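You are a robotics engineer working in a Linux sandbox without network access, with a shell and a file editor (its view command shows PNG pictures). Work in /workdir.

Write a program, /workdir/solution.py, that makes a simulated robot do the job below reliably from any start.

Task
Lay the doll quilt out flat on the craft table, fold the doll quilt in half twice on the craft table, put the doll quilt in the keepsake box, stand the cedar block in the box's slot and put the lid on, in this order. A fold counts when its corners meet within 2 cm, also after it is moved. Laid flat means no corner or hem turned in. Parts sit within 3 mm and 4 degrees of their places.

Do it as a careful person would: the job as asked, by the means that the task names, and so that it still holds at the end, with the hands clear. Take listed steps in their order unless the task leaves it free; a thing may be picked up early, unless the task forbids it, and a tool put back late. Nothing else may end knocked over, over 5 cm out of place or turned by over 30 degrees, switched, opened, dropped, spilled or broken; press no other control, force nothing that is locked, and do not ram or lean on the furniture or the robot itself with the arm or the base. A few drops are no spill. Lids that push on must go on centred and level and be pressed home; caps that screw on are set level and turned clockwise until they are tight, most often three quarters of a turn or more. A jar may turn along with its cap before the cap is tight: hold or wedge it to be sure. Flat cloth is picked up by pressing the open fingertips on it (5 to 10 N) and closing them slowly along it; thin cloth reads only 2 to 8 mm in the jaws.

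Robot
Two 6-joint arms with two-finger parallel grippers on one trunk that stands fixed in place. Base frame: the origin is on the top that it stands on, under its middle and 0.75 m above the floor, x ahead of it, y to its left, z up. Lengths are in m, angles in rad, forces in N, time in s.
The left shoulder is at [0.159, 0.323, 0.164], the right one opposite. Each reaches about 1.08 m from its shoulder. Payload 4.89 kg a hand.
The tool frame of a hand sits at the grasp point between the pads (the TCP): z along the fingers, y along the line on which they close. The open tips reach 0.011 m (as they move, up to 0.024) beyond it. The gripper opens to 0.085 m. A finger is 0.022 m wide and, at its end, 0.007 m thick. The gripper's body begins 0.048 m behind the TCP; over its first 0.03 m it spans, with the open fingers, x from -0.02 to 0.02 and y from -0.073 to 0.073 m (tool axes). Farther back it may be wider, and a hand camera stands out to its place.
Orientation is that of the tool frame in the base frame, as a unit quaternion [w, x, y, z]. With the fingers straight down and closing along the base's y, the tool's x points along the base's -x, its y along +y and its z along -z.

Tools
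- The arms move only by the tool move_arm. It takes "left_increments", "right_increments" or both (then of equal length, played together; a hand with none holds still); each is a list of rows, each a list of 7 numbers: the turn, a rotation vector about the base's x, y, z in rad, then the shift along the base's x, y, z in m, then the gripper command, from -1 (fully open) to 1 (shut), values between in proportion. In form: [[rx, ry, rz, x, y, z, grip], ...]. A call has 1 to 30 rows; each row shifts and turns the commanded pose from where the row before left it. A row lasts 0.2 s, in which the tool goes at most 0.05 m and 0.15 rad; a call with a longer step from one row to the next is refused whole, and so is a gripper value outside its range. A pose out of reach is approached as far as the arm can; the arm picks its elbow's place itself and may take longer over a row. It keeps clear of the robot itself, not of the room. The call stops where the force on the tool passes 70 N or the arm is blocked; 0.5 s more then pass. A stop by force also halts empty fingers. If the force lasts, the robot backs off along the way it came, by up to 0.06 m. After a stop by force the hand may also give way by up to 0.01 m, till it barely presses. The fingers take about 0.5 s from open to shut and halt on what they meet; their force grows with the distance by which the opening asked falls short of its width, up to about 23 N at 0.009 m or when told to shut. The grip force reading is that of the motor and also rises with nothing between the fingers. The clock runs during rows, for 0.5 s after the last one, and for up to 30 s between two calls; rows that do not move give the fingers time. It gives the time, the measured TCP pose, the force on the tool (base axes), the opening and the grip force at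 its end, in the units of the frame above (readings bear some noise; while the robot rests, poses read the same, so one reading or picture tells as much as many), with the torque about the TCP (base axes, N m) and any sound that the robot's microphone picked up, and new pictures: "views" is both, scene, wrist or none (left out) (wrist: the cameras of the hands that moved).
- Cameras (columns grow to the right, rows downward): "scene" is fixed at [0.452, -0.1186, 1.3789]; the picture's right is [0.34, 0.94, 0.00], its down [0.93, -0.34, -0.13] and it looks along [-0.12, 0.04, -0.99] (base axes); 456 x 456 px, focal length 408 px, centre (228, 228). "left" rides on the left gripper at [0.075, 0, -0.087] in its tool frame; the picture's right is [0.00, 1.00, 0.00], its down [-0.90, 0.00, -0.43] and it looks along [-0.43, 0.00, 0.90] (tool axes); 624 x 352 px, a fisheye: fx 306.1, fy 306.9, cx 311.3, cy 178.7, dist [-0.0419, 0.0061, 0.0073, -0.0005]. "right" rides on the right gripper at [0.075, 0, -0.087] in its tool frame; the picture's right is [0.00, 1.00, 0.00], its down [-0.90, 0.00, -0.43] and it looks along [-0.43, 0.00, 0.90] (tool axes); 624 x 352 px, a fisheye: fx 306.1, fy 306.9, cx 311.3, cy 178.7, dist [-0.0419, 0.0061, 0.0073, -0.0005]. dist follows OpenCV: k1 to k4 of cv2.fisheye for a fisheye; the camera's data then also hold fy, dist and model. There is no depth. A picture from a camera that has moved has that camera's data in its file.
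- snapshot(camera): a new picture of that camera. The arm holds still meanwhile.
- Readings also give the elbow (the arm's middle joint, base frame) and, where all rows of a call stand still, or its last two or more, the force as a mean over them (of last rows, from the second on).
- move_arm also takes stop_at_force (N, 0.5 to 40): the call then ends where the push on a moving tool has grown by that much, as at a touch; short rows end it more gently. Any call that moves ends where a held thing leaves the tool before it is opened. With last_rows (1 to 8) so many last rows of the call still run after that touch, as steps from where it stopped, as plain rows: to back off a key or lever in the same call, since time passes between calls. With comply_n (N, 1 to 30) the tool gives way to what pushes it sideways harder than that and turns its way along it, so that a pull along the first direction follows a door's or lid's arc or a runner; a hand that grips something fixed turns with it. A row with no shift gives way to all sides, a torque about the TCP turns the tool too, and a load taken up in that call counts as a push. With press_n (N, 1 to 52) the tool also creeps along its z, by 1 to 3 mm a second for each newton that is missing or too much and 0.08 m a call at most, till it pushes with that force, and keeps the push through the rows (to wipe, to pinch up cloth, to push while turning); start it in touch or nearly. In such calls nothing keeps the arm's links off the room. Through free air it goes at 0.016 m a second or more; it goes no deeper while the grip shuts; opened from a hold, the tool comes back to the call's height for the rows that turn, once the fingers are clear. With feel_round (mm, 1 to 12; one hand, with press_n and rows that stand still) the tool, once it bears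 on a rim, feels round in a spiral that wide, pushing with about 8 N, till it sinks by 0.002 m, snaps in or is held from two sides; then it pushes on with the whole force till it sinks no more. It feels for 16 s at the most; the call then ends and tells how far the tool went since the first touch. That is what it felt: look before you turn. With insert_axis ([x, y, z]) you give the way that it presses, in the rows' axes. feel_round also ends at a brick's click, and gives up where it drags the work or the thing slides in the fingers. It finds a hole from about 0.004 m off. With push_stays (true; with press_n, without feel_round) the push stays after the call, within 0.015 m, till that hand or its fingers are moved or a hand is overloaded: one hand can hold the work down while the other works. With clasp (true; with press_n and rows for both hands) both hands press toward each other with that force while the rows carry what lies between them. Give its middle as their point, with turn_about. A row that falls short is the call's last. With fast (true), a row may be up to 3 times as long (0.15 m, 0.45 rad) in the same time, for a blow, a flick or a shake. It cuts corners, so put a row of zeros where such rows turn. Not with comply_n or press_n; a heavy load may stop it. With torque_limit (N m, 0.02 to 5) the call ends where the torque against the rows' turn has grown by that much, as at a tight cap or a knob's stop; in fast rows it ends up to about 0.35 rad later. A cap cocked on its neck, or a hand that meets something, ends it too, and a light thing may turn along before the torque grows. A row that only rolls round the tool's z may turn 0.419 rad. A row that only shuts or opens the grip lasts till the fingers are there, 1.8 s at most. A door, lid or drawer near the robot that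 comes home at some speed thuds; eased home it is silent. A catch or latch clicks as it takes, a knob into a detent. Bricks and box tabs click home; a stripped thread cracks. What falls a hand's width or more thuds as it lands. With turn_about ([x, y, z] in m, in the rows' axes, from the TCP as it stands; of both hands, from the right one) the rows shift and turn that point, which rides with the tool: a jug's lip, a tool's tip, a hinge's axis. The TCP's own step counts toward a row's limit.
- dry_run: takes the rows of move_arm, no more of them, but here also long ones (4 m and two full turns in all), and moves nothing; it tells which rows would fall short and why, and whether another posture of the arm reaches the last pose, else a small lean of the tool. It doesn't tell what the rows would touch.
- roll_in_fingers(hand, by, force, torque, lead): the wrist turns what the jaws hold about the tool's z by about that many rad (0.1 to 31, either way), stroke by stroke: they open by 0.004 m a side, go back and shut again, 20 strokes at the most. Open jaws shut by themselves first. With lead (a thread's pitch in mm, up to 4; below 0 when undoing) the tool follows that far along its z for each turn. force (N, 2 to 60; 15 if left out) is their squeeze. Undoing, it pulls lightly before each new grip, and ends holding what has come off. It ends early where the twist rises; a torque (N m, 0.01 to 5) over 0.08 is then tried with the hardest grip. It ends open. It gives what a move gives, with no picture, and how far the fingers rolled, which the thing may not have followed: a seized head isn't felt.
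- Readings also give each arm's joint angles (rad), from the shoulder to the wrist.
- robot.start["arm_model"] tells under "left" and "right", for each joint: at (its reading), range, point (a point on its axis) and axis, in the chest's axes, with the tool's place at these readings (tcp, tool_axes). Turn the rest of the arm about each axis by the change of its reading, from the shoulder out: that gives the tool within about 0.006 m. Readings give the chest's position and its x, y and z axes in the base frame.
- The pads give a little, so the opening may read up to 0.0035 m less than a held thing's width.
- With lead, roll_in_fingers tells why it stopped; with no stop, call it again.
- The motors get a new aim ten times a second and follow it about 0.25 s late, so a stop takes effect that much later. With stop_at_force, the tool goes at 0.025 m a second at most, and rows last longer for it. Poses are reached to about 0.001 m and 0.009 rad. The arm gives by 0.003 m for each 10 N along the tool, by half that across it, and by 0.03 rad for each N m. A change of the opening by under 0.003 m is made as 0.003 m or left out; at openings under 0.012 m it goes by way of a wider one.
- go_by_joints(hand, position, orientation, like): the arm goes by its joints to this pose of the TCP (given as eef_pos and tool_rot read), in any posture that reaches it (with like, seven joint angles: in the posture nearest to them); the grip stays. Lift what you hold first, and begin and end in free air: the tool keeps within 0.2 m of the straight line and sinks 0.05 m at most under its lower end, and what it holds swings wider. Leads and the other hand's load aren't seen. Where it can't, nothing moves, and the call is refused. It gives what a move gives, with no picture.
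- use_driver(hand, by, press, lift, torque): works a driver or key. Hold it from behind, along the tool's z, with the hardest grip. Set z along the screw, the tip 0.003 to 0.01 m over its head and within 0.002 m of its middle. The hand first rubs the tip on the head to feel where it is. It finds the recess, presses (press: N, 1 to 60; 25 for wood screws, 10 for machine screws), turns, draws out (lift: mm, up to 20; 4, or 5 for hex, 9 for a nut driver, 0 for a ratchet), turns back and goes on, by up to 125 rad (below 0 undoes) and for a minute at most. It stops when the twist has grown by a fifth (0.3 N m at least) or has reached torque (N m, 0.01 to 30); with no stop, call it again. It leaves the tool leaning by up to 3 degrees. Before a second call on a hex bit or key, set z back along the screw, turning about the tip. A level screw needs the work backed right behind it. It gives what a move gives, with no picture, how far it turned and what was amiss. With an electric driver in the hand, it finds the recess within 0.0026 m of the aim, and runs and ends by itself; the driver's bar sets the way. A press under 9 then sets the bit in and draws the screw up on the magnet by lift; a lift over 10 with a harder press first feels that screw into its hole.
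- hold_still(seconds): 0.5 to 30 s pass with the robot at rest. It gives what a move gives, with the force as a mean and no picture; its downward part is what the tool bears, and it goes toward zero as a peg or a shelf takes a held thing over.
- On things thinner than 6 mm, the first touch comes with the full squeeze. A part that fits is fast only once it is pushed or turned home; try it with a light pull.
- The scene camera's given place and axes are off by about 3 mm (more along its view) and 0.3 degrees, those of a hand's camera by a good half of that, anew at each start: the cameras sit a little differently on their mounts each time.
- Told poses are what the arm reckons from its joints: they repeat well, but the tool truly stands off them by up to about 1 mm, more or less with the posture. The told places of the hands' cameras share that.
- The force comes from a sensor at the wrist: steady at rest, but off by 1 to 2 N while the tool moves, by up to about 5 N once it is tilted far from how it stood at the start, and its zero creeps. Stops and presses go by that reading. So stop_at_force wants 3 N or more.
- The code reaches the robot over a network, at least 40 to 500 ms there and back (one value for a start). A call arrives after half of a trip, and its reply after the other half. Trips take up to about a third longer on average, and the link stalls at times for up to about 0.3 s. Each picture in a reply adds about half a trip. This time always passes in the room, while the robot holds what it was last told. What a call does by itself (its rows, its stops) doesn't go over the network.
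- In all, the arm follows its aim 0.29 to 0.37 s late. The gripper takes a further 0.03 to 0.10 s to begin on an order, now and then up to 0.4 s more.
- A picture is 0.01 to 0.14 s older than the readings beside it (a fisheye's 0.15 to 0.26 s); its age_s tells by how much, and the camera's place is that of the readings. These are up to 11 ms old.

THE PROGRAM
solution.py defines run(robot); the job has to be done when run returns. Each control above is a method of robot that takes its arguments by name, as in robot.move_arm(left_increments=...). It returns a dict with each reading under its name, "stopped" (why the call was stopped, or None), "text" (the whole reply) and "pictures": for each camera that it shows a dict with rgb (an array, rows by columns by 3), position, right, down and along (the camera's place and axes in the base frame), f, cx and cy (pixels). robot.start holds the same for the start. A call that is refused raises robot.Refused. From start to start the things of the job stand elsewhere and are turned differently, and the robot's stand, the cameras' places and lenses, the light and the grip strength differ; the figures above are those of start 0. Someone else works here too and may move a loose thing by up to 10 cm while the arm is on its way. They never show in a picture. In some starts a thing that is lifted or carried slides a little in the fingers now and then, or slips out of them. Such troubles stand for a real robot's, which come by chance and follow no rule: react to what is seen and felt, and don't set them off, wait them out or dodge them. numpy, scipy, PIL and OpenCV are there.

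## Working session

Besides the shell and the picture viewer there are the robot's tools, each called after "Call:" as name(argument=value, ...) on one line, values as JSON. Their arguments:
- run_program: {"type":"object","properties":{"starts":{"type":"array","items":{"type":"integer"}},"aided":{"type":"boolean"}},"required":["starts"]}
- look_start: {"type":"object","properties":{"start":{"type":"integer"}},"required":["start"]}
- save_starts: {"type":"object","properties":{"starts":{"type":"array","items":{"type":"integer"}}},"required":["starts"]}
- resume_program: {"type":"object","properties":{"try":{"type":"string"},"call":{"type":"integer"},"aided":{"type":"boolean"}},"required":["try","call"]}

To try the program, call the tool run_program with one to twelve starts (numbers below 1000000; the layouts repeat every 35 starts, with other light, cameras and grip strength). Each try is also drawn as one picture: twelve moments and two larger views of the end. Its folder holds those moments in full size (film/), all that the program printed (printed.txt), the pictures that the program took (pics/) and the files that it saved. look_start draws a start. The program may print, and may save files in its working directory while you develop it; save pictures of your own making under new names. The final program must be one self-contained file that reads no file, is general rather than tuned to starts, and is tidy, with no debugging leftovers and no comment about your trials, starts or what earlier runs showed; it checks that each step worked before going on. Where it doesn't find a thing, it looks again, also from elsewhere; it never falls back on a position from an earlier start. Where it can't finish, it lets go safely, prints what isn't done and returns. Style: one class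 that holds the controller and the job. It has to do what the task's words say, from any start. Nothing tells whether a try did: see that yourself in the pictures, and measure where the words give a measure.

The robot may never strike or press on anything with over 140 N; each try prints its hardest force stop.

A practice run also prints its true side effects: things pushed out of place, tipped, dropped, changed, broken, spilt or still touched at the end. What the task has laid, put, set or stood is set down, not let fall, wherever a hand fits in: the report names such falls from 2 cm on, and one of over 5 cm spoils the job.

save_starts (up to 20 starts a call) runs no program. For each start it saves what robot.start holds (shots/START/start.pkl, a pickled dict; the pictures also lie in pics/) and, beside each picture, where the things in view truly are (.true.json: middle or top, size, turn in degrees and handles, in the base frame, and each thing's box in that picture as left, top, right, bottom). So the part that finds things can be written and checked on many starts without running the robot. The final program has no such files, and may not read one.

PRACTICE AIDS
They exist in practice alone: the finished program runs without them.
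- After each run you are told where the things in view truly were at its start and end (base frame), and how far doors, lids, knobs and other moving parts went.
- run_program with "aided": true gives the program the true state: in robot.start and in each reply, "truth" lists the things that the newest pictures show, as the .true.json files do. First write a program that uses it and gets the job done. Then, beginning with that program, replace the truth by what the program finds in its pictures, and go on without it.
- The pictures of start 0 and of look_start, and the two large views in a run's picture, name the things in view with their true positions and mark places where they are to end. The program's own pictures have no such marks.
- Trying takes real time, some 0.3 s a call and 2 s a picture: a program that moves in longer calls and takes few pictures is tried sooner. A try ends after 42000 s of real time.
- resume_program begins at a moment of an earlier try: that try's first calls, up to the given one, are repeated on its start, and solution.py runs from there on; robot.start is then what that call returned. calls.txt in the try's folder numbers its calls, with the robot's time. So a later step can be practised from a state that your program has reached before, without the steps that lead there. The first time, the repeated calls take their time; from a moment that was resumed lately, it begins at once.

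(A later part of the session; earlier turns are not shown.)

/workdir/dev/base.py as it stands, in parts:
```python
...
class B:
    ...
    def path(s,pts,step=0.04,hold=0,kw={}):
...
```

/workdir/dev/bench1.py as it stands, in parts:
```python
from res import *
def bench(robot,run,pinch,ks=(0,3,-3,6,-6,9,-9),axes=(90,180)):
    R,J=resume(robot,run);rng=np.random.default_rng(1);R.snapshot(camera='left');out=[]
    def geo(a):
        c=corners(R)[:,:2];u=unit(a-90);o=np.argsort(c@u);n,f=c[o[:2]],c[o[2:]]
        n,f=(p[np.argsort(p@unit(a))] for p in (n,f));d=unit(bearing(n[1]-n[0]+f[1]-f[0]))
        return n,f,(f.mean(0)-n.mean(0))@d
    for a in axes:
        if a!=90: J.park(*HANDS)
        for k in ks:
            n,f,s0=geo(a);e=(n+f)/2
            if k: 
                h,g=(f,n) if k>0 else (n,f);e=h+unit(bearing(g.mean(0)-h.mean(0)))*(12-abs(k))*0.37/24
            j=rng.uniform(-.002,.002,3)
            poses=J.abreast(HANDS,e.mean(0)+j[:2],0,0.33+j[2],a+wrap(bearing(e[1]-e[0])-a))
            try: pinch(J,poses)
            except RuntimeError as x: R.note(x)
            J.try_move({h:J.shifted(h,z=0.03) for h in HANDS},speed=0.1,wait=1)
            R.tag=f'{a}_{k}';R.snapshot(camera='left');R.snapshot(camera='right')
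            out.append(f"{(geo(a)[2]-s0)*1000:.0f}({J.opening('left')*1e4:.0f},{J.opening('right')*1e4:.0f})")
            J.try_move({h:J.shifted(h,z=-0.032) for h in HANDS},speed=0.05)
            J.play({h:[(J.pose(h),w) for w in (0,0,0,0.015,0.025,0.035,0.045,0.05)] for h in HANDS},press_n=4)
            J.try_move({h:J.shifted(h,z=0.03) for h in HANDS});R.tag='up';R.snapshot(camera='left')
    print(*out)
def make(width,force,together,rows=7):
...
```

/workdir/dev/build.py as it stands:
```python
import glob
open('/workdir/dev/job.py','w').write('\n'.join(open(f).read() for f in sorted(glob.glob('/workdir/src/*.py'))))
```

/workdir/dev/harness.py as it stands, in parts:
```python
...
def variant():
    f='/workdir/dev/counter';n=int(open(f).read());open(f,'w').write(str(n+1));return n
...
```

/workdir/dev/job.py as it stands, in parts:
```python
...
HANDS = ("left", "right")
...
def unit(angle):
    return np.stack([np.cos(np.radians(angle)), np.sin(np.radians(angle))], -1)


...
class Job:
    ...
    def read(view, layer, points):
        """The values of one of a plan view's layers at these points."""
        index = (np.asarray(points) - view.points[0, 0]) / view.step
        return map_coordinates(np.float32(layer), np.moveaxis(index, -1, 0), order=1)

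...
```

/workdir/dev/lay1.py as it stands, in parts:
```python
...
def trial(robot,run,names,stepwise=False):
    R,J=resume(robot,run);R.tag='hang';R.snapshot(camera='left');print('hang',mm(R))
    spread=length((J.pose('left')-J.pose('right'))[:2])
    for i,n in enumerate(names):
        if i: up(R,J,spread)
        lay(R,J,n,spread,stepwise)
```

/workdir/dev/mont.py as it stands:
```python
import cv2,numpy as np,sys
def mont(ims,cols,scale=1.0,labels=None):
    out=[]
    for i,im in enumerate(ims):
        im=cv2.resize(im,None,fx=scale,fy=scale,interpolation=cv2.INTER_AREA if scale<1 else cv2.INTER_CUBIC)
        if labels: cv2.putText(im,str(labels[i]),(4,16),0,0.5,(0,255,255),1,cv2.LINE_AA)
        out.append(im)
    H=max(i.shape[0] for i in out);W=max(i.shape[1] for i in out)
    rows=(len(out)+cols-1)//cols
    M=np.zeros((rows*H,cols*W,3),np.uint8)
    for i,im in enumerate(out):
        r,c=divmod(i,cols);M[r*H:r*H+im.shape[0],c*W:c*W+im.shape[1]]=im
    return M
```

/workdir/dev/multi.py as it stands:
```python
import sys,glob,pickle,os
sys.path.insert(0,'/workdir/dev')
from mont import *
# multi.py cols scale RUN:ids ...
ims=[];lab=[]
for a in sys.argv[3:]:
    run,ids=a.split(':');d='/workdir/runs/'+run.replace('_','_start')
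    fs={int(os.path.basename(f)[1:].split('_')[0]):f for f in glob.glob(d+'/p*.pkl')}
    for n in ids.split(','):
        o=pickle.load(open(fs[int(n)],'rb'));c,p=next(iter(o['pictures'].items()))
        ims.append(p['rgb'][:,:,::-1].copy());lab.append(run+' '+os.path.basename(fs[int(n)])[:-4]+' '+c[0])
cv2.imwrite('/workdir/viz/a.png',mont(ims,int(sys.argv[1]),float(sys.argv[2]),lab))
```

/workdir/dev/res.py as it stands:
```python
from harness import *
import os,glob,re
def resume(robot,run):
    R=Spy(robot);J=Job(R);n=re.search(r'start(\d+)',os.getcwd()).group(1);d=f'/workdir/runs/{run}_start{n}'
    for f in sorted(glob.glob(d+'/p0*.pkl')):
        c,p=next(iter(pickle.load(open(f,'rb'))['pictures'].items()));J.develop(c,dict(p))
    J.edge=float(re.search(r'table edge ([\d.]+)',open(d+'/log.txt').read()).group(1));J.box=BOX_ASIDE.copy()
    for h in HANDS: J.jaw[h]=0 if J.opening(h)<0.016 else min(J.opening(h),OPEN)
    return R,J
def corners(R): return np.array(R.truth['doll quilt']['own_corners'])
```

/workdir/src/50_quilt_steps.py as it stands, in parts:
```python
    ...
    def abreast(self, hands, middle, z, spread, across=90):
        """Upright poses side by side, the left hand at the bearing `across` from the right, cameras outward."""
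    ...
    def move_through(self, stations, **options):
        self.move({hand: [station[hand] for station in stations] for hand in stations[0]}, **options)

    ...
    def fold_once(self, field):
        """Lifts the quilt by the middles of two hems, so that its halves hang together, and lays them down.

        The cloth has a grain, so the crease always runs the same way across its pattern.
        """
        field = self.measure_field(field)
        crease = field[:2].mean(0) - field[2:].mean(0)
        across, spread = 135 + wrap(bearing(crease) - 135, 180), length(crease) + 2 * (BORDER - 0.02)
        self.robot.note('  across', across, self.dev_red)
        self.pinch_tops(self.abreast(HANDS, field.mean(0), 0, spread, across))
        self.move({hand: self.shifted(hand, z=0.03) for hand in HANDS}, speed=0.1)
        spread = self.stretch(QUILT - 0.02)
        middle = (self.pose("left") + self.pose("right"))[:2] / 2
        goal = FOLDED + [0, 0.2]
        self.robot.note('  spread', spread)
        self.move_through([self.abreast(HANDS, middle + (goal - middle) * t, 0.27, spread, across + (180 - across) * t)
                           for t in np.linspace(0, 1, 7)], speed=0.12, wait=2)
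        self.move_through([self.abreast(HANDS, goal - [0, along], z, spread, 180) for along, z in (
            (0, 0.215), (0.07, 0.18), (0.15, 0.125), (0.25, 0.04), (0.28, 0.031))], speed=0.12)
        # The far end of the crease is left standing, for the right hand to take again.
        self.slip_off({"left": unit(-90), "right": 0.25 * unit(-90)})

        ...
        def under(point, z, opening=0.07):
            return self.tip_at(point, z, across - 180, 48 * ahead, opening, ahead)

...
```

Call:
resume_program(try="runs/109_start83", call=187, aided=true)

```text
start 83: the program ran to its end; ended at 457 s after 12 calls; force stops 0; side effects: doll quilt is still touched; picture: runs/116_start83/film.png
truly, at the start (base frame, m): doll quilt middle [0.363, 0.107, 0.02], its own corners [[0.38, 0.079, 0.001], [0.453, 0.16, 0.001], [0.383, 0.196, 0.001], [0.276, -0.023, 0.002]], 27% lying open; craft table top [0.29, 0.1, 0.0], turned 90.0 degrees; keepsake box top [0.466, -0.269, 0.006], turned -75.0 degrees; keepsake box middle [0.484, -0.264, 0.032], turned -75.0 degrees; cedar block middle [0.657, 0.418, 0.027], turned 13.0 degrees; keepsake box lid middle [0.358, 0.497, 0.022], turned -114.0 degrees
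truly, at the end (base frame, m): doll quilt middle [0.439, 0.025, 0.003], its own corners [[0.25, 0.116, 0.002], [0.256, 0.113, 0.001], [0.627, 0.11, 0.001], [0.624, 0.115, 0.001]], 50% lying open; craft table top [0.29, 0.1, 0.0], turned 90.0 degrees; keepsake box top [0.519, -0.332, 0.006], turned -2.0 degrees; keepsake box middle [0.52, -0.313, 0.032], turned -2.0 degrees; cedar block middle [0.657, 0.418, 0.027], turned 13.0 degrees; keepsake box lid middle [0.358, 0.497, 0.022], turned -114.0 degrees
hang [[258, 209, 77], [258, 206, 78], [626, 224, 75], [624, 224, 78]]
shallow ([[-7, 4, 1], [-2, 4, 0]], (0.5, 0.023)) [[249, 115, 2], [256, 111, 1], [625, 111, 1], [623, 115, 1]]
hang [[256, 216, 46], [257, 215, 45], [626, 225, 45], [623, 226, 48]]
quick ([[-7, 2, 2], [-3, 5, 0]], (0.5, 0.023)) [[250, 116, 3], [257, 114, 1], [627, 110, 1], [624, 115, 1]]
hang [[256, 216, 46], [257, 215, 45], [627, 225, 45], [624, 226, 48]]
base ([[-6, 3, 1], [-3, 4, 0]], (0.5, 0.023)) [[250, 116, 2], [256, 113, 1], [627, 110, 1], [624, 114, 1]]
```

```bash
cd /workdir && python dev/multi.py 2 1 116_83:1,2,3,4,5,6
```

```text
(no output)
```

View /workdir/viz/a.png

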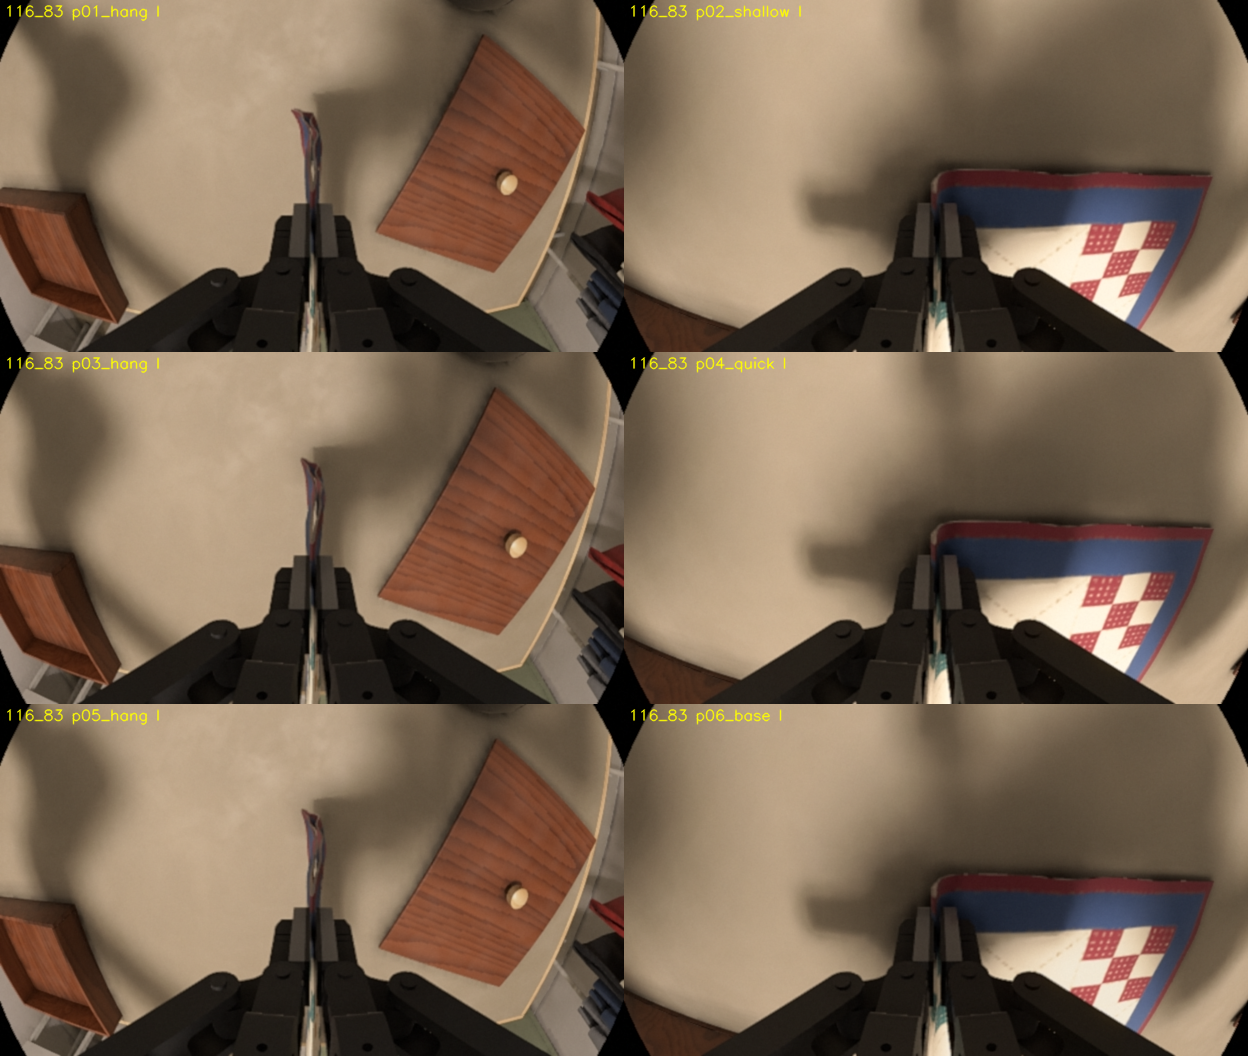

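```bash
cd /workdir && cat > solution.py <<'EOF'
import sys;sys.path.insert(0,'/workdir/dev')
from lay1 import *
@guarded
def run(robot): trial(robot,'109',['base','shallow'])
EOF
```

```text
(no output)
```

Call:
resume_program(try="runs/109_start83", call=187, aided=true)

```text
start 83: the program ran to its end; ended at 449 s after 8 calls; force stops 0; side effects: doll quilt is still touched; picture: runs/117_start83/film.png
truly, at the start (base frame, m): doll quilt middle [0.363, 0.107, 0.02], its own corners [[0.38, 0.079, 0.001], [0.453, 0.16, 0.001], [0.383, 0.196, 0.001], [0.276, -0.023, 0.002]], 27% lying open; craft table top [0.29, 0.1, 0.0], turned 90.0 degrees; keepsake box top [0.466, -0.269, 0.006], turned -75.0 degrees; keepsake box middle [0.484, -0.264, 0.032], turned -75.0 degrees; cedar block middle [0.657, 0.418, 0.027], turned 13.0 degrees; keepsake box lid middle [0.358, 0.497, 0.022], turned -114.0 degrees
truly, at the end (base frame, m): doll quilt middle [0.439, 0.025, 0.003], its own corners [[0.25, 0.115, 0.001], [0.274, 0.092, 0.001], [0.626, 0.11, 0.001], [0.624, 0.115, 0.001]], 50% lying open; craft table top [0.29, 0.1, 0.0], turned 90.0 degrees; keepsake box top [0.519, -0.332, 0.006], turned -2.0 degrees; keepsake box middle [0.52, -0.313, 0.032], turned -2.0 degrees; cedar block middle [0.657, 0.418, 0.027], turned 13.0 degrees; keepsake box lid middle [0.358, 0.497, 0.022], turned -114.0 degrees
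hang [[258, 209, 77], [258, 206, 78], [626, 224, 75], [624, 224, 78]]
base ([[-22, 25, 0], [-2, 4, 0]], (0.5, 0.023)) [[250, 116, 1], [272, 91, 1], [626, 111, 1], [624, 115, 1]]
hang [[256, 213, 47], [268, 207, 58], [626, 227, 45], [623, 228, 47]]
shallow ([[-24, 24, 0], [-2, 5, 0]], (0.5, 0.023)) [[250, 116, 1], [274, 92, 1], [626, 110, 1], [624, 115, 1]]
```

```bash
cd /workdir && python dev/multi.py 2 1 117_83:1,2,3,4
```

```text
(no output)
```

View /workdir/viz/a.png

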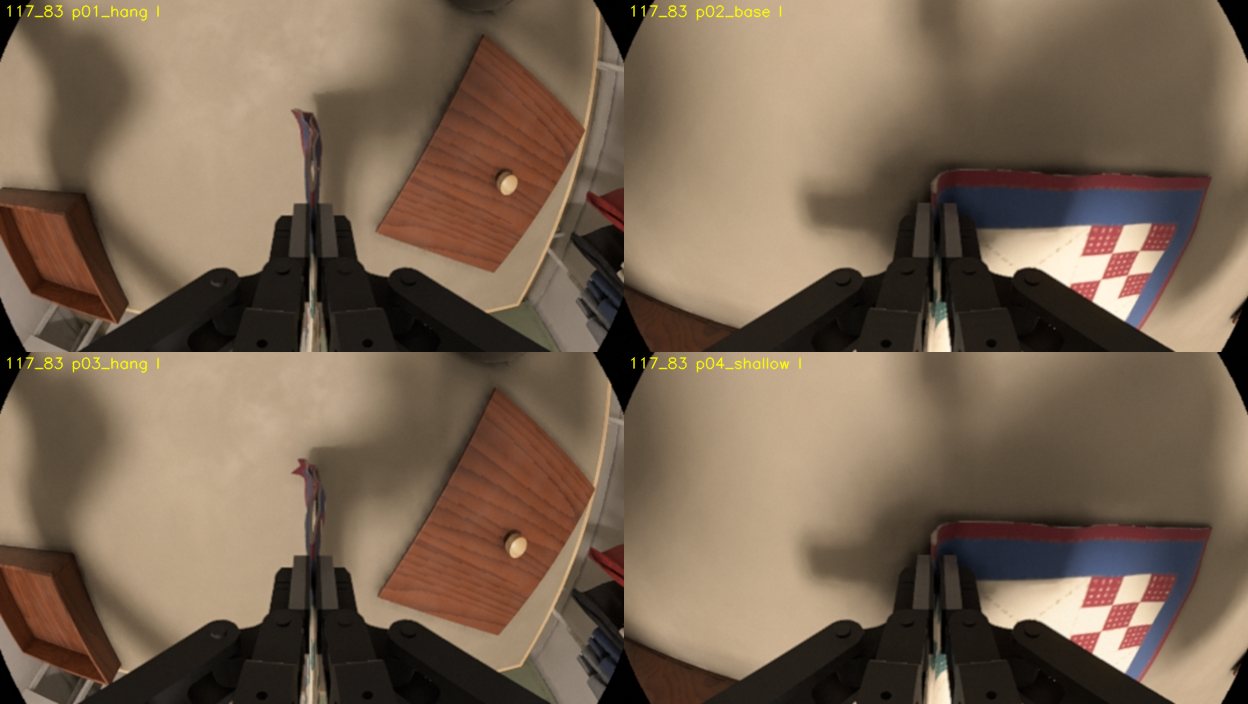

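```bash
cd /workdir && python - <<'EOF'
s=open('src/50_quilt_steps.py').read()
s=s.replace("""        self.move_through([self.abreast(HANDS, goal - [0, along], z, spread, 180) for along, z in (
            (0, 0.215), (0.07, 0.18), (0.15, 0.125), (0.25, 0.04), (0.28, 0.031))], speed=0.12)
""","""        # The hems land at a grazing angle, so that no corner is tucked under.
        self.move_through([self.abreast(HANDS, goal - [0, along], z, spread, 180) for along, z in (
            (0, 0.197), (0.11, 0.182), (0.16, 0.167), (0.21, 0.134), (0.25, 0.084), (0.28, 0.031))], speed=0.12)
""")
open('src/50_quilt_steps.py','w').write(s)
EOF
python dev/build.py
for f in runs/10[0-9]_start*/log.txt runs/09[0-9]_start*/log.txt; do awk -v f=$f '/across/{a=$2} /top pinched.*left.*right/{p=$4" "$6;getline;s=$2} /^FOLD half/{printf "%s n%s a%.0f %s s%.3f true %s ",substr(f,6,12),$3,a,p,s,$6; for(i=7;i<=NF;i++)printf "%s ",$i; print ""}' $f; done | cut -c1-200; cat dev/t_shear.py | head -40
```

```text
106_start103 n40 a90 0.0023, 0.0023} s0.340 true 7 excess [16. 5.] bare 9 whole 0.94 tip 8 corners [[256, 108, 1], [629, 111, 1], [626, 113, 2], [252, 113, 3]] 
106_start70/ n30 a93 0.0026, 0.0026} s0.343 true 16 excess [17. 3.] bare 9 whole 0.90 tip 13 corners [[630, 108, 1], [256, 108, 1], [252, 112, 2], [615, 112, 6]] 
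106_start71/ n26 a181 0.0024, 0.0024} s0.342 true 7 excess [13. 4.] bare 8 whole 0.92 tip 6 corners [[253, 110, 1], [626, 110, 1], [625, 112, 3], [252, 116, 5]] 
106_start72/ n21 a90 0.0023, 0.0023} s0.339 true 7 excess [14. 3.] bare 10 whole 0.92 tip 8 corners [[255, 109, 1], [627, 105, 3], [252, 113, 3], [626, 111, 7]] 
106_start77/ n15 a180 0.0023, 0.0023} s0.342 true 8 excess [13. 4.] bare 7 whole 0.95 tip 9 corners [[627, 110, 1], [254, 107, 1], [251, 114, 2], [625, 112, 3]] 
106_start78/ n19 a87 0.0024, 0.0024} s0.338 true 13 excess [11. 0.] bare 11 whole 0.88 tip 6 corners [[252, 107, 1], [628, 109, 1], [617, 112, 8], [250, 112, 12]] 
106_start82/ n20 a91 0.0025, 0.0025} s0.342 true 15 excess [19. 2.] bare 16 whole 0.86 tip 8 corners [[634, 106, 1], [620, 112, 1], [246, 114, 1], [260, 109, 1]] 
108_start74/ n6 a92 0.0024, 0.0024} s0.340 true 15 excess [15. 2.] bare 8 whole 0.94 tip 6 corners [[253, 106, 1], [624, 109, 6], [251, 111, 10], [617, 108, 19]] 
109_start81/ n28 a178 0.0024, 0.0019} s0.349 true 30 excess [9. 3.] bare 12 whole 0.92 tip 6 corners [[255, 90, 1], [613, 128, 1], [612, 125, 5], [240, 115, 6]] 
109_start81/ n61 a86 0.0024, 0.0024} s0.340 true 21 excess [17. 0.] bare 13 whole 0.87 tip 7 corners [[619, 114, 1], [637, 103, 1], [261, 106, 1], [248, 113, 2]] 
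109_start81/ n82 a87 0.0024, 0.0024} s0.340 true 60 excess [11. 2.] bare 14 whole 0.93 tip 8 corners [[247, 114, 1], [619, 111, 1], [293, 75, 1], [631, 105, 3]] 
109_start83/ n26 a91 0.0024, 0.0024} s0.340 true 33 excess [13. 5.] bare 8 whole 0.93 tip 8 corners [[251, 115, 1], [273, 90, 1], [626, 111, 1], [623, 115, 1]] 
109_start84/ n32 a176 0.0023, 0.0023} s0.340 true 16 excess [9. 3.] bare 10 whole 0.89 tip 8 corners [[254, 108, 1], [628, 107, 1], [253, 114, 2], [623, 112, 15]] 
109_start85/ n15 a179 0.0022, 0.003} s0.340 true 5 excess [10. 2.] bare 8 whole 0.91 tip 8 corners [[625, 109, 1], [253, 108, 1], [251, 113, 2], [626, 110, 3]] 
109_start86/ n20 a86 0.0024, 0.0024} s0.338 true 6 excess [12. 3.] bare 9 whole 0.94 tip 8 corners [[250, 114, 1], [251, 108, 1], [626, 109, 1], [624, 114, 3]] 
109_start87/ n20 a95 0.0024, 0.0024} s0.339 true 7 excess [13. 3.] bare 9 whole 0.92 tip 8 corners [[257, 110, 1], [628, 106, 2], [626, 113, 3], [253, 113, 6]] 
109_start88/ n57 a90 0.0024, 0.0027} s0.341 true 8 excess [15. 4.] bare 8 whole 0.93 tip 11 corners [[254, 110, 1], [629, 110, 1], [251, 112, 2], [622, 113, 2]] 
109_start89/ n16 a91 0.002, 0.0024} s0.349 true 21 excess [21. -3.] bare 18 whole 0.67 tip 7 corners [[253, 96, 1], [622, 107, 2], [608, 114, 2], [235, 85, 5]] 
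109_start89/ n47 a91 0.0024, 0.0024} s0.341 true 31 excess [12. 3.] bare 11 whole 0.91 tip 7 corners [[626, 107, 1], [253, 110, 4], [248, 114, 6], [610, 109, 28]] 
109_start90/ n28 a87 0.0024, 0.0024} s0.337 true 12 excess [11. 2.] bare 12 whole 0.94 tip 8 corners [[254, 110, 1], [249, 115, 1], [622, 109, 2], [619, 111, 13]] 
109_start92/ n19 a90 0.0024, 0.0024} s0.338 true 8 excess [9. 2.] bare 7 whole 0.83 tip 8 corners [[629, 111, 1], [622, 112, 5], [255, 111, 6], [257, 113, 7]] 
109_start93/ n23 a90 0.0024, 0.0024} s0.340 true 19 excess [11. 4.] bare 8 whole 0.92 tip 8 corners [[631, 114, 1], [259, 109, 1], [252, 113, 2], [619, 110, 15]] 
109_start94/ n36 a179 0.0024, 0.0024} s0.343 true 22 excess [10. 1.] bare 7 whole 0.92 tip 7 corners [[255, 109, 1], [631, 108, 4], [253, 115, 6], [620, 100, 21]] 
109_start94/ n88 a95 0.0024, 0.0024} s0.338 true 32 excess [15. 1.] bare 10 whole 0.92 tip 9 corners [[273, 91, 1], [630, 106, 2], [249, 112, 4], [617, 113, 12]] 
092_start0/l n22 a91 0.0023, 0.0028} s0.340 true 6 excess [13. 3.] bare 8 whole 0.93 fit [[250, -74], [626, -72], [625, 116], [250, 112]] corners [[253, 108, 1], [625, 113, 1], [629, 109, 1], [253, 11
092_start1/l n25 a89 0.0021, 0.0021} s0.341 true 14 excess [14. -1.] bare 14 whole 0.00 fit [[253, -69], [623, -72], [624, 115], [241, 111]] corners [[236, 99, 1], [613, 113, 1], [250, 102, 2], [624, 
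092_start1/l n51 a88 0.0024, 0.0024} s0.340 true 7 excess [14. 3.] bare 9 whole 0.94 fit [[255, -74], [628, -72], [627, 113], [254, 113]] corners [[255, 106, 1], [626, 107, 1], [624, 114, 1], [253, 11
092_start3/l n21 a90 0.0023, 0.0023} s0.339 true 7 excess [18. 0.] bare 11 whole 0.91 fit [[250, -78], [627, -72], [626, 114], [246, 106]] corners [[249, 106, 1], [244, 105, 2], [627, 109, 3], [621, 1
092_start3/l n75 a90 0.0023, 0.0023} s0.340 true 12 excess [15. 2.] bare 9 whole 0.91 fit [[249, -73], [627, -73], [628, 113], [251, 114]] corners [[628, 107, 1], [622, 113, 1], [252, 108, 1], [251, 1
092_start4/l n25 a90 0.0024, 0.0024} s0.341 true 10 excess [17. 4.] bare 9 whole 0.94 fit [[249, -75], [629, -71], [627, 117], [251, 114]] corners [[627, 116, 1], [253, 108, 1], [623, 107, 1], [255, 1
092_start4/l n54 a88 0.0024, 0.002} s0.350 true 6 excess [9. 3.] bare 6 whole 0.93 fit [[243, -73], [617, -56], [614, 130], [234, 116]] corners [[609, 124, 1], [614, 126, 2], [240, 107, 7], [245, 110,
092_start4/l n91 a91 0.0024, 0.0032} s0.340 true 30 excess [18. 4.] bare 10 whole 0.94 fit [[248, -74], [631, -71], [627, 116], [246, 116]] corners [[625, 110, 4], [618, 108, 7], [254, 108, 9], [266, 
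092_start5/l n17 a89 0.0023, 0.0023} s0.342 true 10 excess [17. 4.] bare 8 whole 0.92 fit [[246, -73], [630, -74], [633, 115], [249, 115]] corners [[633, 108, 1], [260, 111, 1], [254, 113, 1], [626, 1
092_start6/l n15 a94 0.0025, 0.0025} s0.338 true 8 excess [7. 3.] bare 9 whole 0.92 fit [[256, -72], [630, -70], [626, 117], [256, 113]] corners [[625, 108, 1], [255, 112, 1], [258, 113, 3], [629, 115
092_start8/l n23 a90 0.0028, 0.0025} s0.341 true 10 excess [16. 4.] bare 9 whole 0.88 fit [[247, -73], [628, -74], [629, 112], [248, 117]] corners [[253, 107, 1], [630, 107, 1], [622, 113, 1], [252, 1
092_start9/l n21 a89 0.0024, 0.0024} s0.338 true 14 excess [13. 1.] bare 8 whole 0.91 fit [[248, -74], [628, -74], [629, 114], [251, 113]] corners [[258, 109, 1], [254, 112, 2], [619, 112, 3], [631, 1
092_start9/l n55 a92 0.0024, 0.0024} s0.340 true 12 excess [16. 3.] bare 9 whole 0.91 fit [[248, -73], [627, -75], [632, 112], [252, 116]] corners [[632, 108, 1], [255, 107, 1], [622, 113, 6], [251, 1
095_start4/l n10 a91 0.0027, 0.0024} s0.342 true 15 excess [18. 4.] bare 11 whole 0.93 fit [[248, -75], [630, -72], [629, 115], [247, 115]] corners [[627, 108, 4], [619, 108, 8], [253, 111, 14], [259,
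098_start46/ n38 a90 0.0026, 0.0026} s0.340 true 19 excess [ 8. -0.] bare 8 whole 0.92 fit [[253, -71], [627, -73], [630, 111], [253, 115]] corners [[633, 110, 1], [257, 111, 1], [252, 115, 2], [618, 
098_start47/ n22 a90 0.0029, 0.0025} s0.339 true 13 excess [14. 1.] bare 12 whole 0.92 fit [[250, -74], [627, -71], [629, 113], [252, 112]] corners [[618, 113, 1], [253, 109, 2], [260, 113, 3], [629, 
098_start48/ n24 a90 0.0025, 0.0025} s0.340 true 9 excess [6. 2.] bare 5 whole 0.93 fit [[252, -71], [625, -72], [627, 115], [252, 112]] corners [[625, 114, 1], [253, 111, 1], [630, 107, 1], [254, 113
098_start49/ n19 a89 0.0023, 0.0023} s0.336 true 9 excess [11. 1.] bare 8 whole 0.92 fit [[255, -73], [629, -72], [629, 112], [254, 114]] corners [[253, 113, 1], [624, 114, 1], [631, 110, 1], [256, 10
098_start50/ n39 a90 0.0024, 0.0024} s0.342 true 11 excess [15. 3.] bare 9 whole 0.92 fit [[246, -73], [627, -75], [630, 113], [248, 116]] corners [[631, 111, 1], [259, 108, 1], [250, 115, 2], [620, 1
098_start51/ n17 a90 0.0025, 0.0025} s0.343 true 8 excess [23. 6.] bare 10 whole 0.90 fit [[247, -76], [634, -75], [629, 117], [247, 115]] corners [[252, 113, 1], [253, 107, 1], [628, 111, 1], [622, 1
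098_start52/ n42 a90 0.0024, 0.0024} s0.335 true 9 excess [ 6. -1.] bare 7 whole 0.92 fit [[253, -71], [622, -71], [624, 112], [253, 113]] corners [[254, 108, 1], [254, 113, 2], [625, 113, 3], [628, 1
098_start53/ n19 a89 0.0025, 0.0025} s0.340 true 44 excess [13. 3.] bare 7 whole 0.94 fit [[249, -75], [627, -72], [625, 114], [251, 114]] corners [[257, 107, 1], [286, 74, 1], [624, 114, 4], [627, 11
098_start54/ n26 a91 0.0023, 0.0023} s0.341 true 7 excess [17. 5.] bare 11 whole 0.93 fit [[249, -74], [630, -71], [626, 117], [249, 115]] corners [[252, 108, 1], [621, 108, 1], [621, 112, 1], [249, 1
098_start55/ n23 a91 0.0019, 0.0025} s0.342 true 11 excess [12. 1.] bare 10 whole 0.94 fit [[254, -81], [631, -71], [626, 116], [251, 103]] corners [[253, 95, 1], [247, 104, 3], [623, 113, 6], [625, 1
098_start76/ n15 a91 0.0023, 0.002} s0.341 true 26 excess [17. 1.] bare 18 whole 0.92 fit [[251, -77], [625, -67], [636, 112], [246, 110]] corners [[638, 89, 1], [244, 108, 1], [264, 113, 3], [620, 10
099_start57/ n23 a89 0.0024, 0.0024} s0.337 true 10 excess [14. 2.] bare 9 whole 0.91 tip 8 corners [[624, 112, 4], [627, 106, 4], [252, 109, 5], [257, 112, 13]] 
099_start57/ n65 a90 0.0024, 0.0024} s0.339 true 26 excess [14. 1.] bare 7 whole 0.91 tip 8 corners [[627, 107, 1], [253, 108, 1], [624, 112, 2], [263, 106, 25]] 
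099_start58/ n18 a89 0.0024, 0.0024} s0.340 true 10 excess [16. 4.] bare 10 whole 0.93 tip 8 corners [[630, 110, 1], [256, 106, 1], [622, 112, 3], [250, 114, 3]] 
099_start58/ n74 a89 0.0024, 0.0024} s0.341 true 11 excess [16. 4.] bare 6 whole 0.93 tip 8 corners [[254, 109, 1], [250, 115, 5], [629, 106, 8], [624, 111, 16]] 
099_start58/ n102 a90 0.0024, 0.0024} s0.341 true 40 excess [13. 4.] bare 9 whole 0.92 tip 11 corners [[626, 75, 1], [261, 73, 1], [256, 113, 1], [625, 113, 1]] 
099_start58/ n133 a93 0.0024, 0.0024} s0.341 true 18 excess [14. 2.] bare 9 whole 0.94 tip 10 corners [[256, 108, 1], [251, 111, 2], [626, 108, 8], [612, 107, 20]] 
099_start59/ n21 a89 0.0024, 0.0024} s0.342 true 19 excess [9. 3.] bare 10 whole 0.94 tip 7 corners [[254, 111, 1], [627, 108, 1], [626, 115, 2], [261, 110, 19]] 
099_start59/ n93 a89 0.0024, 0.0024} s0.341 true 11 excess [13. 2.] bare 7 whole 0.78 tip 9 corners [[631, 109, 1], [257, 108, 1], [254, 105, 2], [623, 113, 8]] 
099_start61/ n22 a89 0.0024, 0.0024} s0.339 true 9 excess [ 9. -0.] bare 8 whole 0.88 tip 11 corners [[256, 112, 1], [248, 109, 1], [624, 111, 1], [623, 113, 2]] 
099_start62/ n37 a87 0.0029, 0.0023} s0.337 true 10 excess [9. 0.] bare 10 whole 0.85 tip 9 corners [[252, 109, 1], [261, 112, 2], [628, 109, 11], [625, 113, 12]] 
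099_start62/ n113 a84 0.0023, 0.0023} s0.338 true 10 excess [14. 0.] bare 10 whole 0.84 tip 9 corners [[248, 109, 1], [258, 111, 2], [624, 108, 5], [626, 113, 8]] 
099_start64/ n20 a94 0.0025, 0.0025} s0.338 true 8 excess [11. 2.] bare 9 whole 0.88 tip 8 corners [[257, 110, 1], [630, 107, 2], [251, 115, 2], [625, 112, 3]] 
099_start65/ n22 a90 0.0024, 0.0024} s0.338 true 19 excess [12. 2.] bare 9 whole 0.91 tip 9 corners [[250, 114, 1], [255, 107, 1], [631, 108, 1], [617, 109, 14]] 
099_start65/ n86 a91 0.0024, 0.0024} s0.338 true 8 excess [9. 2.] bare 9 whole 0.90 tip 8 corners [[621, 113, 1], [628, 109, 1], [257, 110, 5], [252, 111, 7]] 
099_start65/ n134 a91 0.0024, 0.0024} s0.339 true 5 excess [10. 1.] bare 8 whole 0.91 tip 7 corners [[629, 108, 1], [625, 110, 3], [258, 112, 11], [256, 110, 11]] 
099_start67/ n21 a93 0.0023, 0.0023} s0.341 true 10 excess [13. 2.] bare 10 whole 0.93 tip 8 corners [[254, 109, 1], [247, 116, 1], [625, 110, 2], [622, 111, 4]] 
099_start68/ n37 a92 0.0025, 0.0025} s0.340 true 20 excess [14. 4.] bare 8 whole 0.93 tip 7 corners [[246, 99, 1], [616, 111, 3], [622, 113, 6], [255, 107, 17]] 
099_start68/ n73 a87 0.0025, 0.0025} s0.345 true 16 excess [17. 4.] bare 12 whole 0.91 tip 7 corners [[626, 112, 1], [257, 109, 1], [619, 104, 1], [244, 100, 5]] 
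099_start68/ n165 a87 0.0025, 0.0025} s0.339 true 43 excess [22. 3.] bare 9 whole 0.00 tip 6 corners [[630, 114, 1], [269, 100, 1], [596, 88, 1], [239, 90, 4]] 
099_start68/ n178 a90 0.0025, 0.0025} s0.341 true 20 excess [13. 2.] bare 11 whole 0.92 tip 7 corners [[625, 104, 1], [244, 112, 2], [619, 107, 2], [258, 108, 16]] 
099_start69/ n17 a89 0.0024, 0.0024} s0.341 true 5 excess [9. 4.] bare 9 whole 0.90 tip 8 corners [[253, 112, 1], [628, 108, 3], [251, 114, 3], [623, 110, 4]] 
099_start69/ n52 a90 0.0024, 0.0024} s0.339 true 25 excess [9. 2.] bare 7 whole 0.89 tip 10 corners [[630, 112, 2], [254, 113, 5], [253, 114, 7], [616, 107, 22]] 
099_start91/ n18 a90 0.0027, 0.0024} s0.340 true 5 excess [9. 2.] bare 13 whole 0.93 tip 6 corners [[625, 111, 1], [253, 111, 1], [624, 115, 3], [255, 112, 6]] 
099_start91/ n45 a90 0.0024, 0.0024} s0.338 true 8 excess [10. 4.] bare 7 whole 0.94 tip 12 corners [[245, 99, 1], [620, 109, 1], [248, 106, 1], [625, 114, 2]] 
099_start91/ n77 a89 0.0024, 0.0027} s0.341 true 29 excess [16. 3.] bare 9 whole 0.93 tip 8 corners [[255, 113, 1], [273, 90, 1], [629, 112, 3], [618, 113, 4]] 
099_start91/ n130 a90 0.0024, 0.0024} s0.339 true 38 excess [8. 2.] bare 11 whole 0.93 tip 10 corners [[622, 75, 1], [261, 73, 1], [256, 111, 1], [616, 113, 1]] 
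099_start95/ n14 a91 0.0024, 0.0024} s0.334 true 9 excess [11. 1.] bare 9 whole 0.92 tip 12 corners [[630, 110, 1], [254, 108, 1], [259, 115, 3], [628, 114, 3]] 
099_start95/ n282 a95 0.0024, 0.0024} s0.337 true 19 excess [10. 2.] bare 7 whole 0.93 tip 8 corners [[259, 108, 1], [632, 107, 1], [255, 110, 12], [620, 109, 15]] 
from seq import *
import re
fmt=lambda a:' '.join(','.join(str(int(round(x))) for x in r) for r in a)
rows=[]
for d in sorted(sum((glob.glob(f'/workdir/runs/{r}_start*') for r in sys.argv[1:]),[])):
    F=[(a,int(b),int(c)) for a,b,c in re.findall(r'^FOLD (\w+) (\d+) .*true (\d+)',open(d+'/log.txt').read(),re.M)]
    ns={n for _,n,_ in F};run=os.path.basename(d).replace('start','')
    J,P,_=some(run,lambda n,f:n in ns or 'field' in f and n+2 in ns or n+3 in ns and 'field' in f);first=True
    q=lambda n:np.array(P[n]['truth']['doll quilt']['own_corners'])*1000
    for tag,n,t in F:
        if tag=='half':
            c=q(n-2);m=c[:,:2]-c[:,:2].mean(0);order=[(m@w).argmax() for w in((-1,1),(1,1),(1,-1),(-1,-1))]
            k=c[order][::-1,:2]/1000;mid=k.mean(0)
            f=np.mean([J.fit_sides(v,-v.blue,mid+(k-mid)*0.865) for v in (J.cloth_map(P[i],mid,0.28,0.001) for i in(n-3,n-2))],0)[::-1]*1000
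            row=dict(name=f"{run[1:]}:{n}",odd=order[0]%2,first=first,shear=length(f[0]-f[2])-length(f[1]-f[3]),z=c[order,2]);rows.append(row);first=False
        c=q(n)[order];row[tag]=t,(np.array([c[1]-c[0],c[2]-c[3]]) if tag=='half' else c[1:]-c[0])
for odd in (0,1):
    R=[r for r in rows if r['odd']==odd];print('odd',odd)
    print(' shear/near/far',' '.join(f"{r['shear']:.0f}/{r['half'][1][0,0]:.0f}/{r['half'][1][1,0]:.0f}" for r in R))
    for tag in('half','quarter','boxed'):
        L=[r[tag][1] for r in R if tag in r and r[tag][0]<26]
        print(' ',tag,'first',[r[tag][0] for r in R if tag in r and r['first']],'later',[r[tag][0] for r in R if tag in r and not r['first']],'mean',fmt(np.mean(L,0)),'sd',fmt(np.std(L,0)))
```

```bash
cd /workdir && cat dev/t_bench.py && python - <<'EOF'
s=open('dev/bench1.py').read()
s=s.replace("(12-abs(k))*0.37/24","(10-abs(k))*0.0184")
s=s.replace("axes=(90,180)):","axes=(90,180),errs=(0.003,-0.003,0.004,-0.004,0,0,0)):")
s=s.replace("for k in ks:","for k,er in zip(ks,errs):")
s=s.replace("j=rng.uniform(-.002,.002,3)","j=np.array([*unit(a-90)*er,0])")
open('dev/bench1.py','w').write(s)
EOF
cat > solution.py <<'EOF'
import sys;sys.path.insert(0,'/workdir/dev')
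from bench1 import *
@guarded
def run(robot): bench(robot,'106',make(0.048,7,False,8),ks=(0,4,-4,7,-7),axes=(90,))
EOF
```

```text
import sys,glob,pickle,os
sys.path.insert(0,'/workdir/dev')
from mont import *
ims=[];lab=[]
for run in sys.argv[3:]:
    d='/workdir/runs/'+run.replace('_','_start')
    for f in [f for f in sorted(glob.glob(d+'/p*.pkl')) if '_90_' in f or '_180_' in f][:int(sys.argv[2])]:
        o=pickle.load(open(f,'rb'));c,p=next(iter(o['pictures'].items()))
        ims.append(p['rgb'][130:300,191:431,::-1].copy());lab.append(run[:3]+os.path.basename(f)[3:-4]+c[0]+' %.1f'%(o[c+'_opening']*1000 if c+'_opening' in o else -1))
cv2.imwrite('/workdir/viz/a.png',mont(ims,int(sys.argv[1]),1,lab))
```

Call:
resume_program(try="runs/106_start82", call=146, aided=true)

```text
start 82: the program ran to its end; ended at 526 s after 72 calls; force stops 0; side effects: none; picture: runs/118_start82/film.png
truly, at the start (base frame, m): doll quilt middle [0.435, 0.06, 0.021], its own corners [[0.458, 0.026, 0.001], [0.53, 0.152, 0.024], [0.404, 0.134, 0.001], [0.362, -0.059, 0.005]], 28% lying open; craft table top [0.34, 0.05, 0.0], turned 90.0 degrees; keepsake box top [0.481, -0.278, 0.006], turned -8.0 degrees; keepsake box middle [0.484, -0.259, 0.032], turned -8.0 degrees; cedar block middle [0.712, 0.378, 0.022], turned -70.0 degrees; keepsake box lid middle [0.441, 0.442, 0.022], turned 97.0 degrees
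truly, at the end (base frame, m): doll quilt middle [0.439, 0.052, 0.004], its own corners [[0.283, -0.143, 0.001], [0.62, -0.119, 0.001], [0.594, 0.249, 0.001], [0.273, 0.221, 0.001]], 88% lying open; craft table top [0.34, 0.05, 0.0], turned 90.0 degrees; keepsake box top [0.519, -0.333, 0.006], turned -1.0 degrees; keepsake box middle [0.52, -0.314, 0.032], turned -1.0 degrees; cedar block middle [0.712, 0.378, 0.022], turned -70.0 degrees; keepsake box lid middle [0.441, 0.442, 0.022], turned 97.0 degrees; cedar block board middle [0.673, 0.324, 0.004], turned 101.0 degrees
-0(25,25) -1(25,25) -1(28,25) -1(25,25) 1(25,25)
```

```bash
cd /workdir && python dev/t_bench.py 4 10 118_82
```

```text
(no output)
```

View /workdir/viz/a.png

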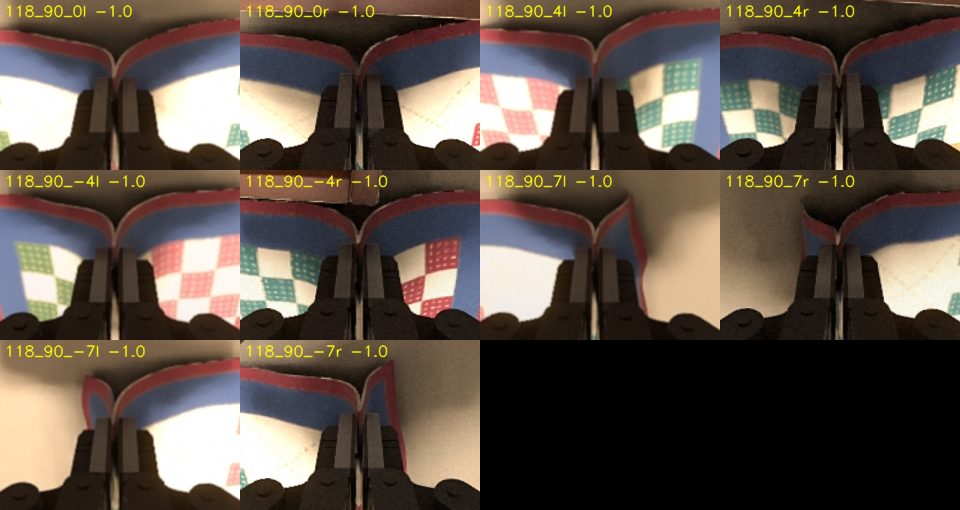

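```bash
cd /workdir && echo 0 > dev/counter && cat > solution.py <<'EOF'
import sys;sys.path.insert(0,'/workdir/dev')
from bench1 import *
@guarded
def run(robot):
    v=variant()
    if v==0: bench(robot,'106',make(0.040,7,False,7),ks=(0,4,-4,7),axes=(90,))
    else: bench(robot,'106',make(0.048,7,False,8),ks=(0,4,-4,7),axes=(90,),errs=(0.006,-0.006,0.007,-0.007))
EOF
```

```text
(no output)
```

Call:
resume_program(try="runs/106_start82", call=146, aided=true)

```text
start 82: the program ran to its end; ended at 486 s after 58 calls; force stops 0; side effects: none; picture: runs/119_start82/film.png
truly, at the start (base frame, m): doll quilt middle [0.435, 0.06, 0.021], its own corners [[0.458, 0.026, 0.001], [0.53, 0.152, 0.024], [0.404, 0.134, 0.001], [0.362, -0.059, 0.005]], 28% lying open; craft table top [0.34, 0.05, 0.0], turned 90.0 degrees; keepsake box top [0.481, -0.278, 0.006], turned -8.0 degrees; keepsake box middle [0.484, -0.259, 0.032], turned -8.0 degrees; cedar block middle [0.712, 0.378, 0.022], turned -70.0 degrees; keepsake box lid middle [0.441, 0.442, 0.022], turned 97.0 degrees
truly, at the end (base frame, m): doll quilt middle [0.433, 0.072, 0.003], its own corners [[0.292, -0.146, 0.001], [0.632, -0.07, 0.002], [0.558, 0.296, 0.001], [0.247, 0.22, 0.001]], 91% lying open; craft table top [0.34, 0.05, 0.0], turned 90.0 degrees; keepsake box top [0.519, -0.333, 0.006], turned -1.0 degrees; keepsake box middle [0.52, -0.314, 0.032], turned -1.0 degrees; cedar block middle [0.712, 0.378, 0.022], turned -70.0 degrees; keepsake box lid middle [0.441, 0.442, 0.022], turned 97.0 degrees; cedar block board middle [0.673, 0.324, 0.004], turned 101.0 degrees
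-0(25,25) -1(25,0) 2(19,19) 15(19,25)
```

Call:
resume_program(try="runs/106_start82", call=146, aided=true)

```text
start 82: the program ran to its end; ended at 514 s after 58 calls; force stops 0; side effects: none; picture: runs/120_start82/film.png
truly, at the start (base frame, m): doll quilt middle [0.435, 0.06, 0.021], its own corners [[0.458, 0.026, 0.001], [0.53, 0.152, 0.024], [0.404, 0.134, 0.001], [0.362, -0.059, 0.005]], 28% lying open; craft table top [0.34, 0.05, 0.0], turned 90.0 degrees; keepsake box top [0.481, -0.278, 0.006], turned -8.0 degrees; keepsake box middle [0.484, -0.259, 0.032], turned -8.0 degrees; cedar block middle [0.712, 0.378, 0.022], turned -70.0 degrees; keepsake box lid middle [0.441, 0.442, 0.022], turned 97.0 degrees
truly, at the end (base frame, m): doll quilt middle [0.445, 0.063, 0.004], its own corners [[0.286, -0.136, 0.001], [0.624, -0.097, 0.001], [0.576, 0.272, 0.001], [0.278, 0.229, 0.001]], 86% lying open; craft table top [0.34, 0.05, 0.0], turned 90.0 degrees; keepsake box top [0.519, -0.333, 0.006], turned -1.0 degrees; keepsake box middle [0.52, -0.314, 0.032], turned -1.0 degrees; cedar block middle [0.712, 0.378, 0.022], turned -70.0 degrees; keepsake box lid middle [0.441, 0.442, 0.022], turned 97.0 degrees; cedar block board middle [0.673, 0.324, 0.004], turned 101.0 degrees
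-2(25,25) 7(25,25) 4(25,25) 9(25,25)
```

```bash
cd /workdir && python dev/t_bench.py 4 10 119_82 120_82
```

```text
(no output)
```

View /workdir/viz/a.png

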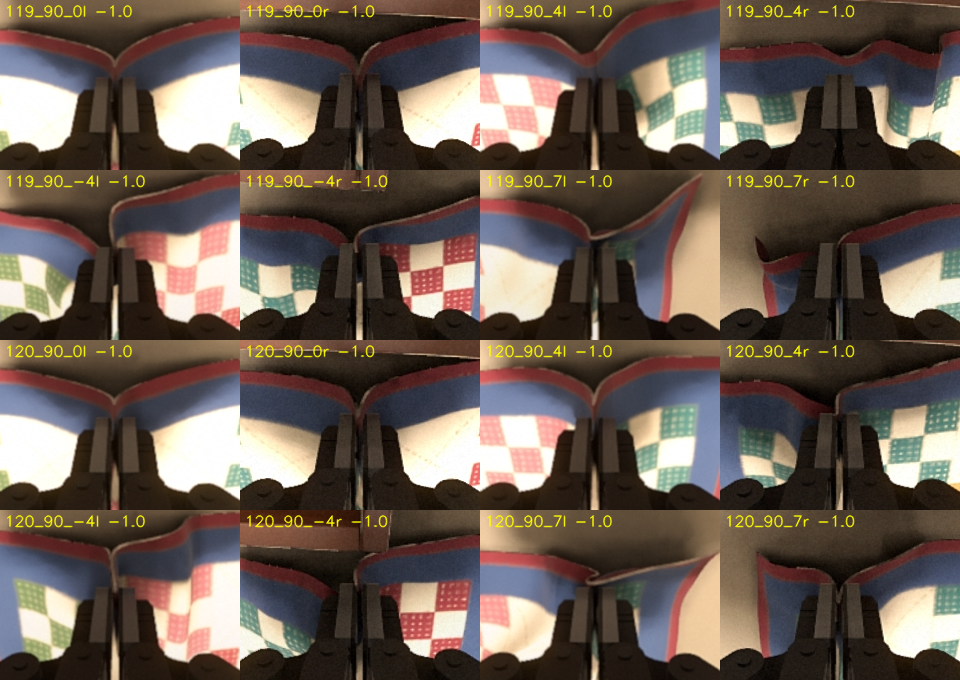

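```bash
cd /workdir && cat > solution.py <<'EOF'
import sys;sys.path.insert(0,'/workdir/dev')
from bench1 import *
@guarded
def run(robot): bench(robot,'106',make(0.053,7,False,9),ks=(0,4,-4,7,-7),axes=(90,),errs=(-0.002,-0.006,0.007,-0.007,0.003))
EOF
python - <<'EOF'
import glob,re,numpy as np
v=[]
for f in glob.glob('/workdir/runs/10[69]_start*/log.txt')+glob.glob('/workdir/runs/09[89]_start*/log.txt'):
    L=open(f).read().split('\n')
    for i,l in enumerate(L):
        if l.startswith('  pinched') and not 'FOLD half' in L[i-2]: v+=[float(x) for x in re.findall(r': ([\d.e-]+)',l)]
v=np.array(v)*1000;print(len(v),np.histogram(v,[-1,1.7,2.15,2.65,3.5,6,10,30]))
EOF
```

```text
1091 (array([ 48, 115, 363, 399,  94,  37,  35]), array([-1.  ,  1.7 ,  2.15,  2.65,  3.5 ,  6.  , 10.  , 30.  ]))
```

Call:
resume_program(try="runs/106_start82", call=146, aided=true)

```text
start 82: the program ran to its end; ended at 543 s after 72 calls; force stops 0; side effects: none; picture: runs/121_start82/film.png
truly, at the start (base frame, m): doll quilt middle [0.435, 0.06, 0.021], its own corners [[0.458, 0.026, 0.001], [0.53, 0.152, 0.024], [0.404, 0.134, 0.001], [0.362, -0.059, 0.005]], 28% lying open; craft table top [0.34, 0.05, 0.0], turned 90.0 degrees; keepsake box top [0.481, -0.278, 0.006], turned -8.0 degrees; keepsake box middle [0.484, -0.259, 0.032], turned -8.0 degrees; cedar block middle [0.712, 0.378, 0.022], turned -70.0 degrees; keepsake box lid middle [0.441, 0.442, 0.022], turned 97.0 degrees
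truly, at the end (base frame, m): doll quilt middle [0.44, 0.052, 0.003], its own corners [[0.293, -0.152, 0.001], [0.631, -0.108, 0.001], [0.579, 0.257, 0.001], [0.259, 0.213, 0.001]], 89% lying open; craft table top [0.34, 0.05, 0.0], turned 90.0 degrees; keepsake box top [0.519, -0.333, 0.006], turned -1.0 degrees; keepsake box middle [0.52, -0.314, 0.032], turned -1.0 degrees; cedar block middle [0.712, 0.378, 0.022], turned -70.0 degrees; keepsake box lid middle [0.441, 0.442, 0.022], turned 97.0 degrees; cedar block board middle [0.673, 0.324, 0.004], turned 101.0 degrees
-0(25,25) -1(25,25) -0(25,25) -7(25,25) 3(25,25)
```

```bash
cd /workdir && python dev/t_bench.py 4 10 121_82
```

```text
(no output)
```

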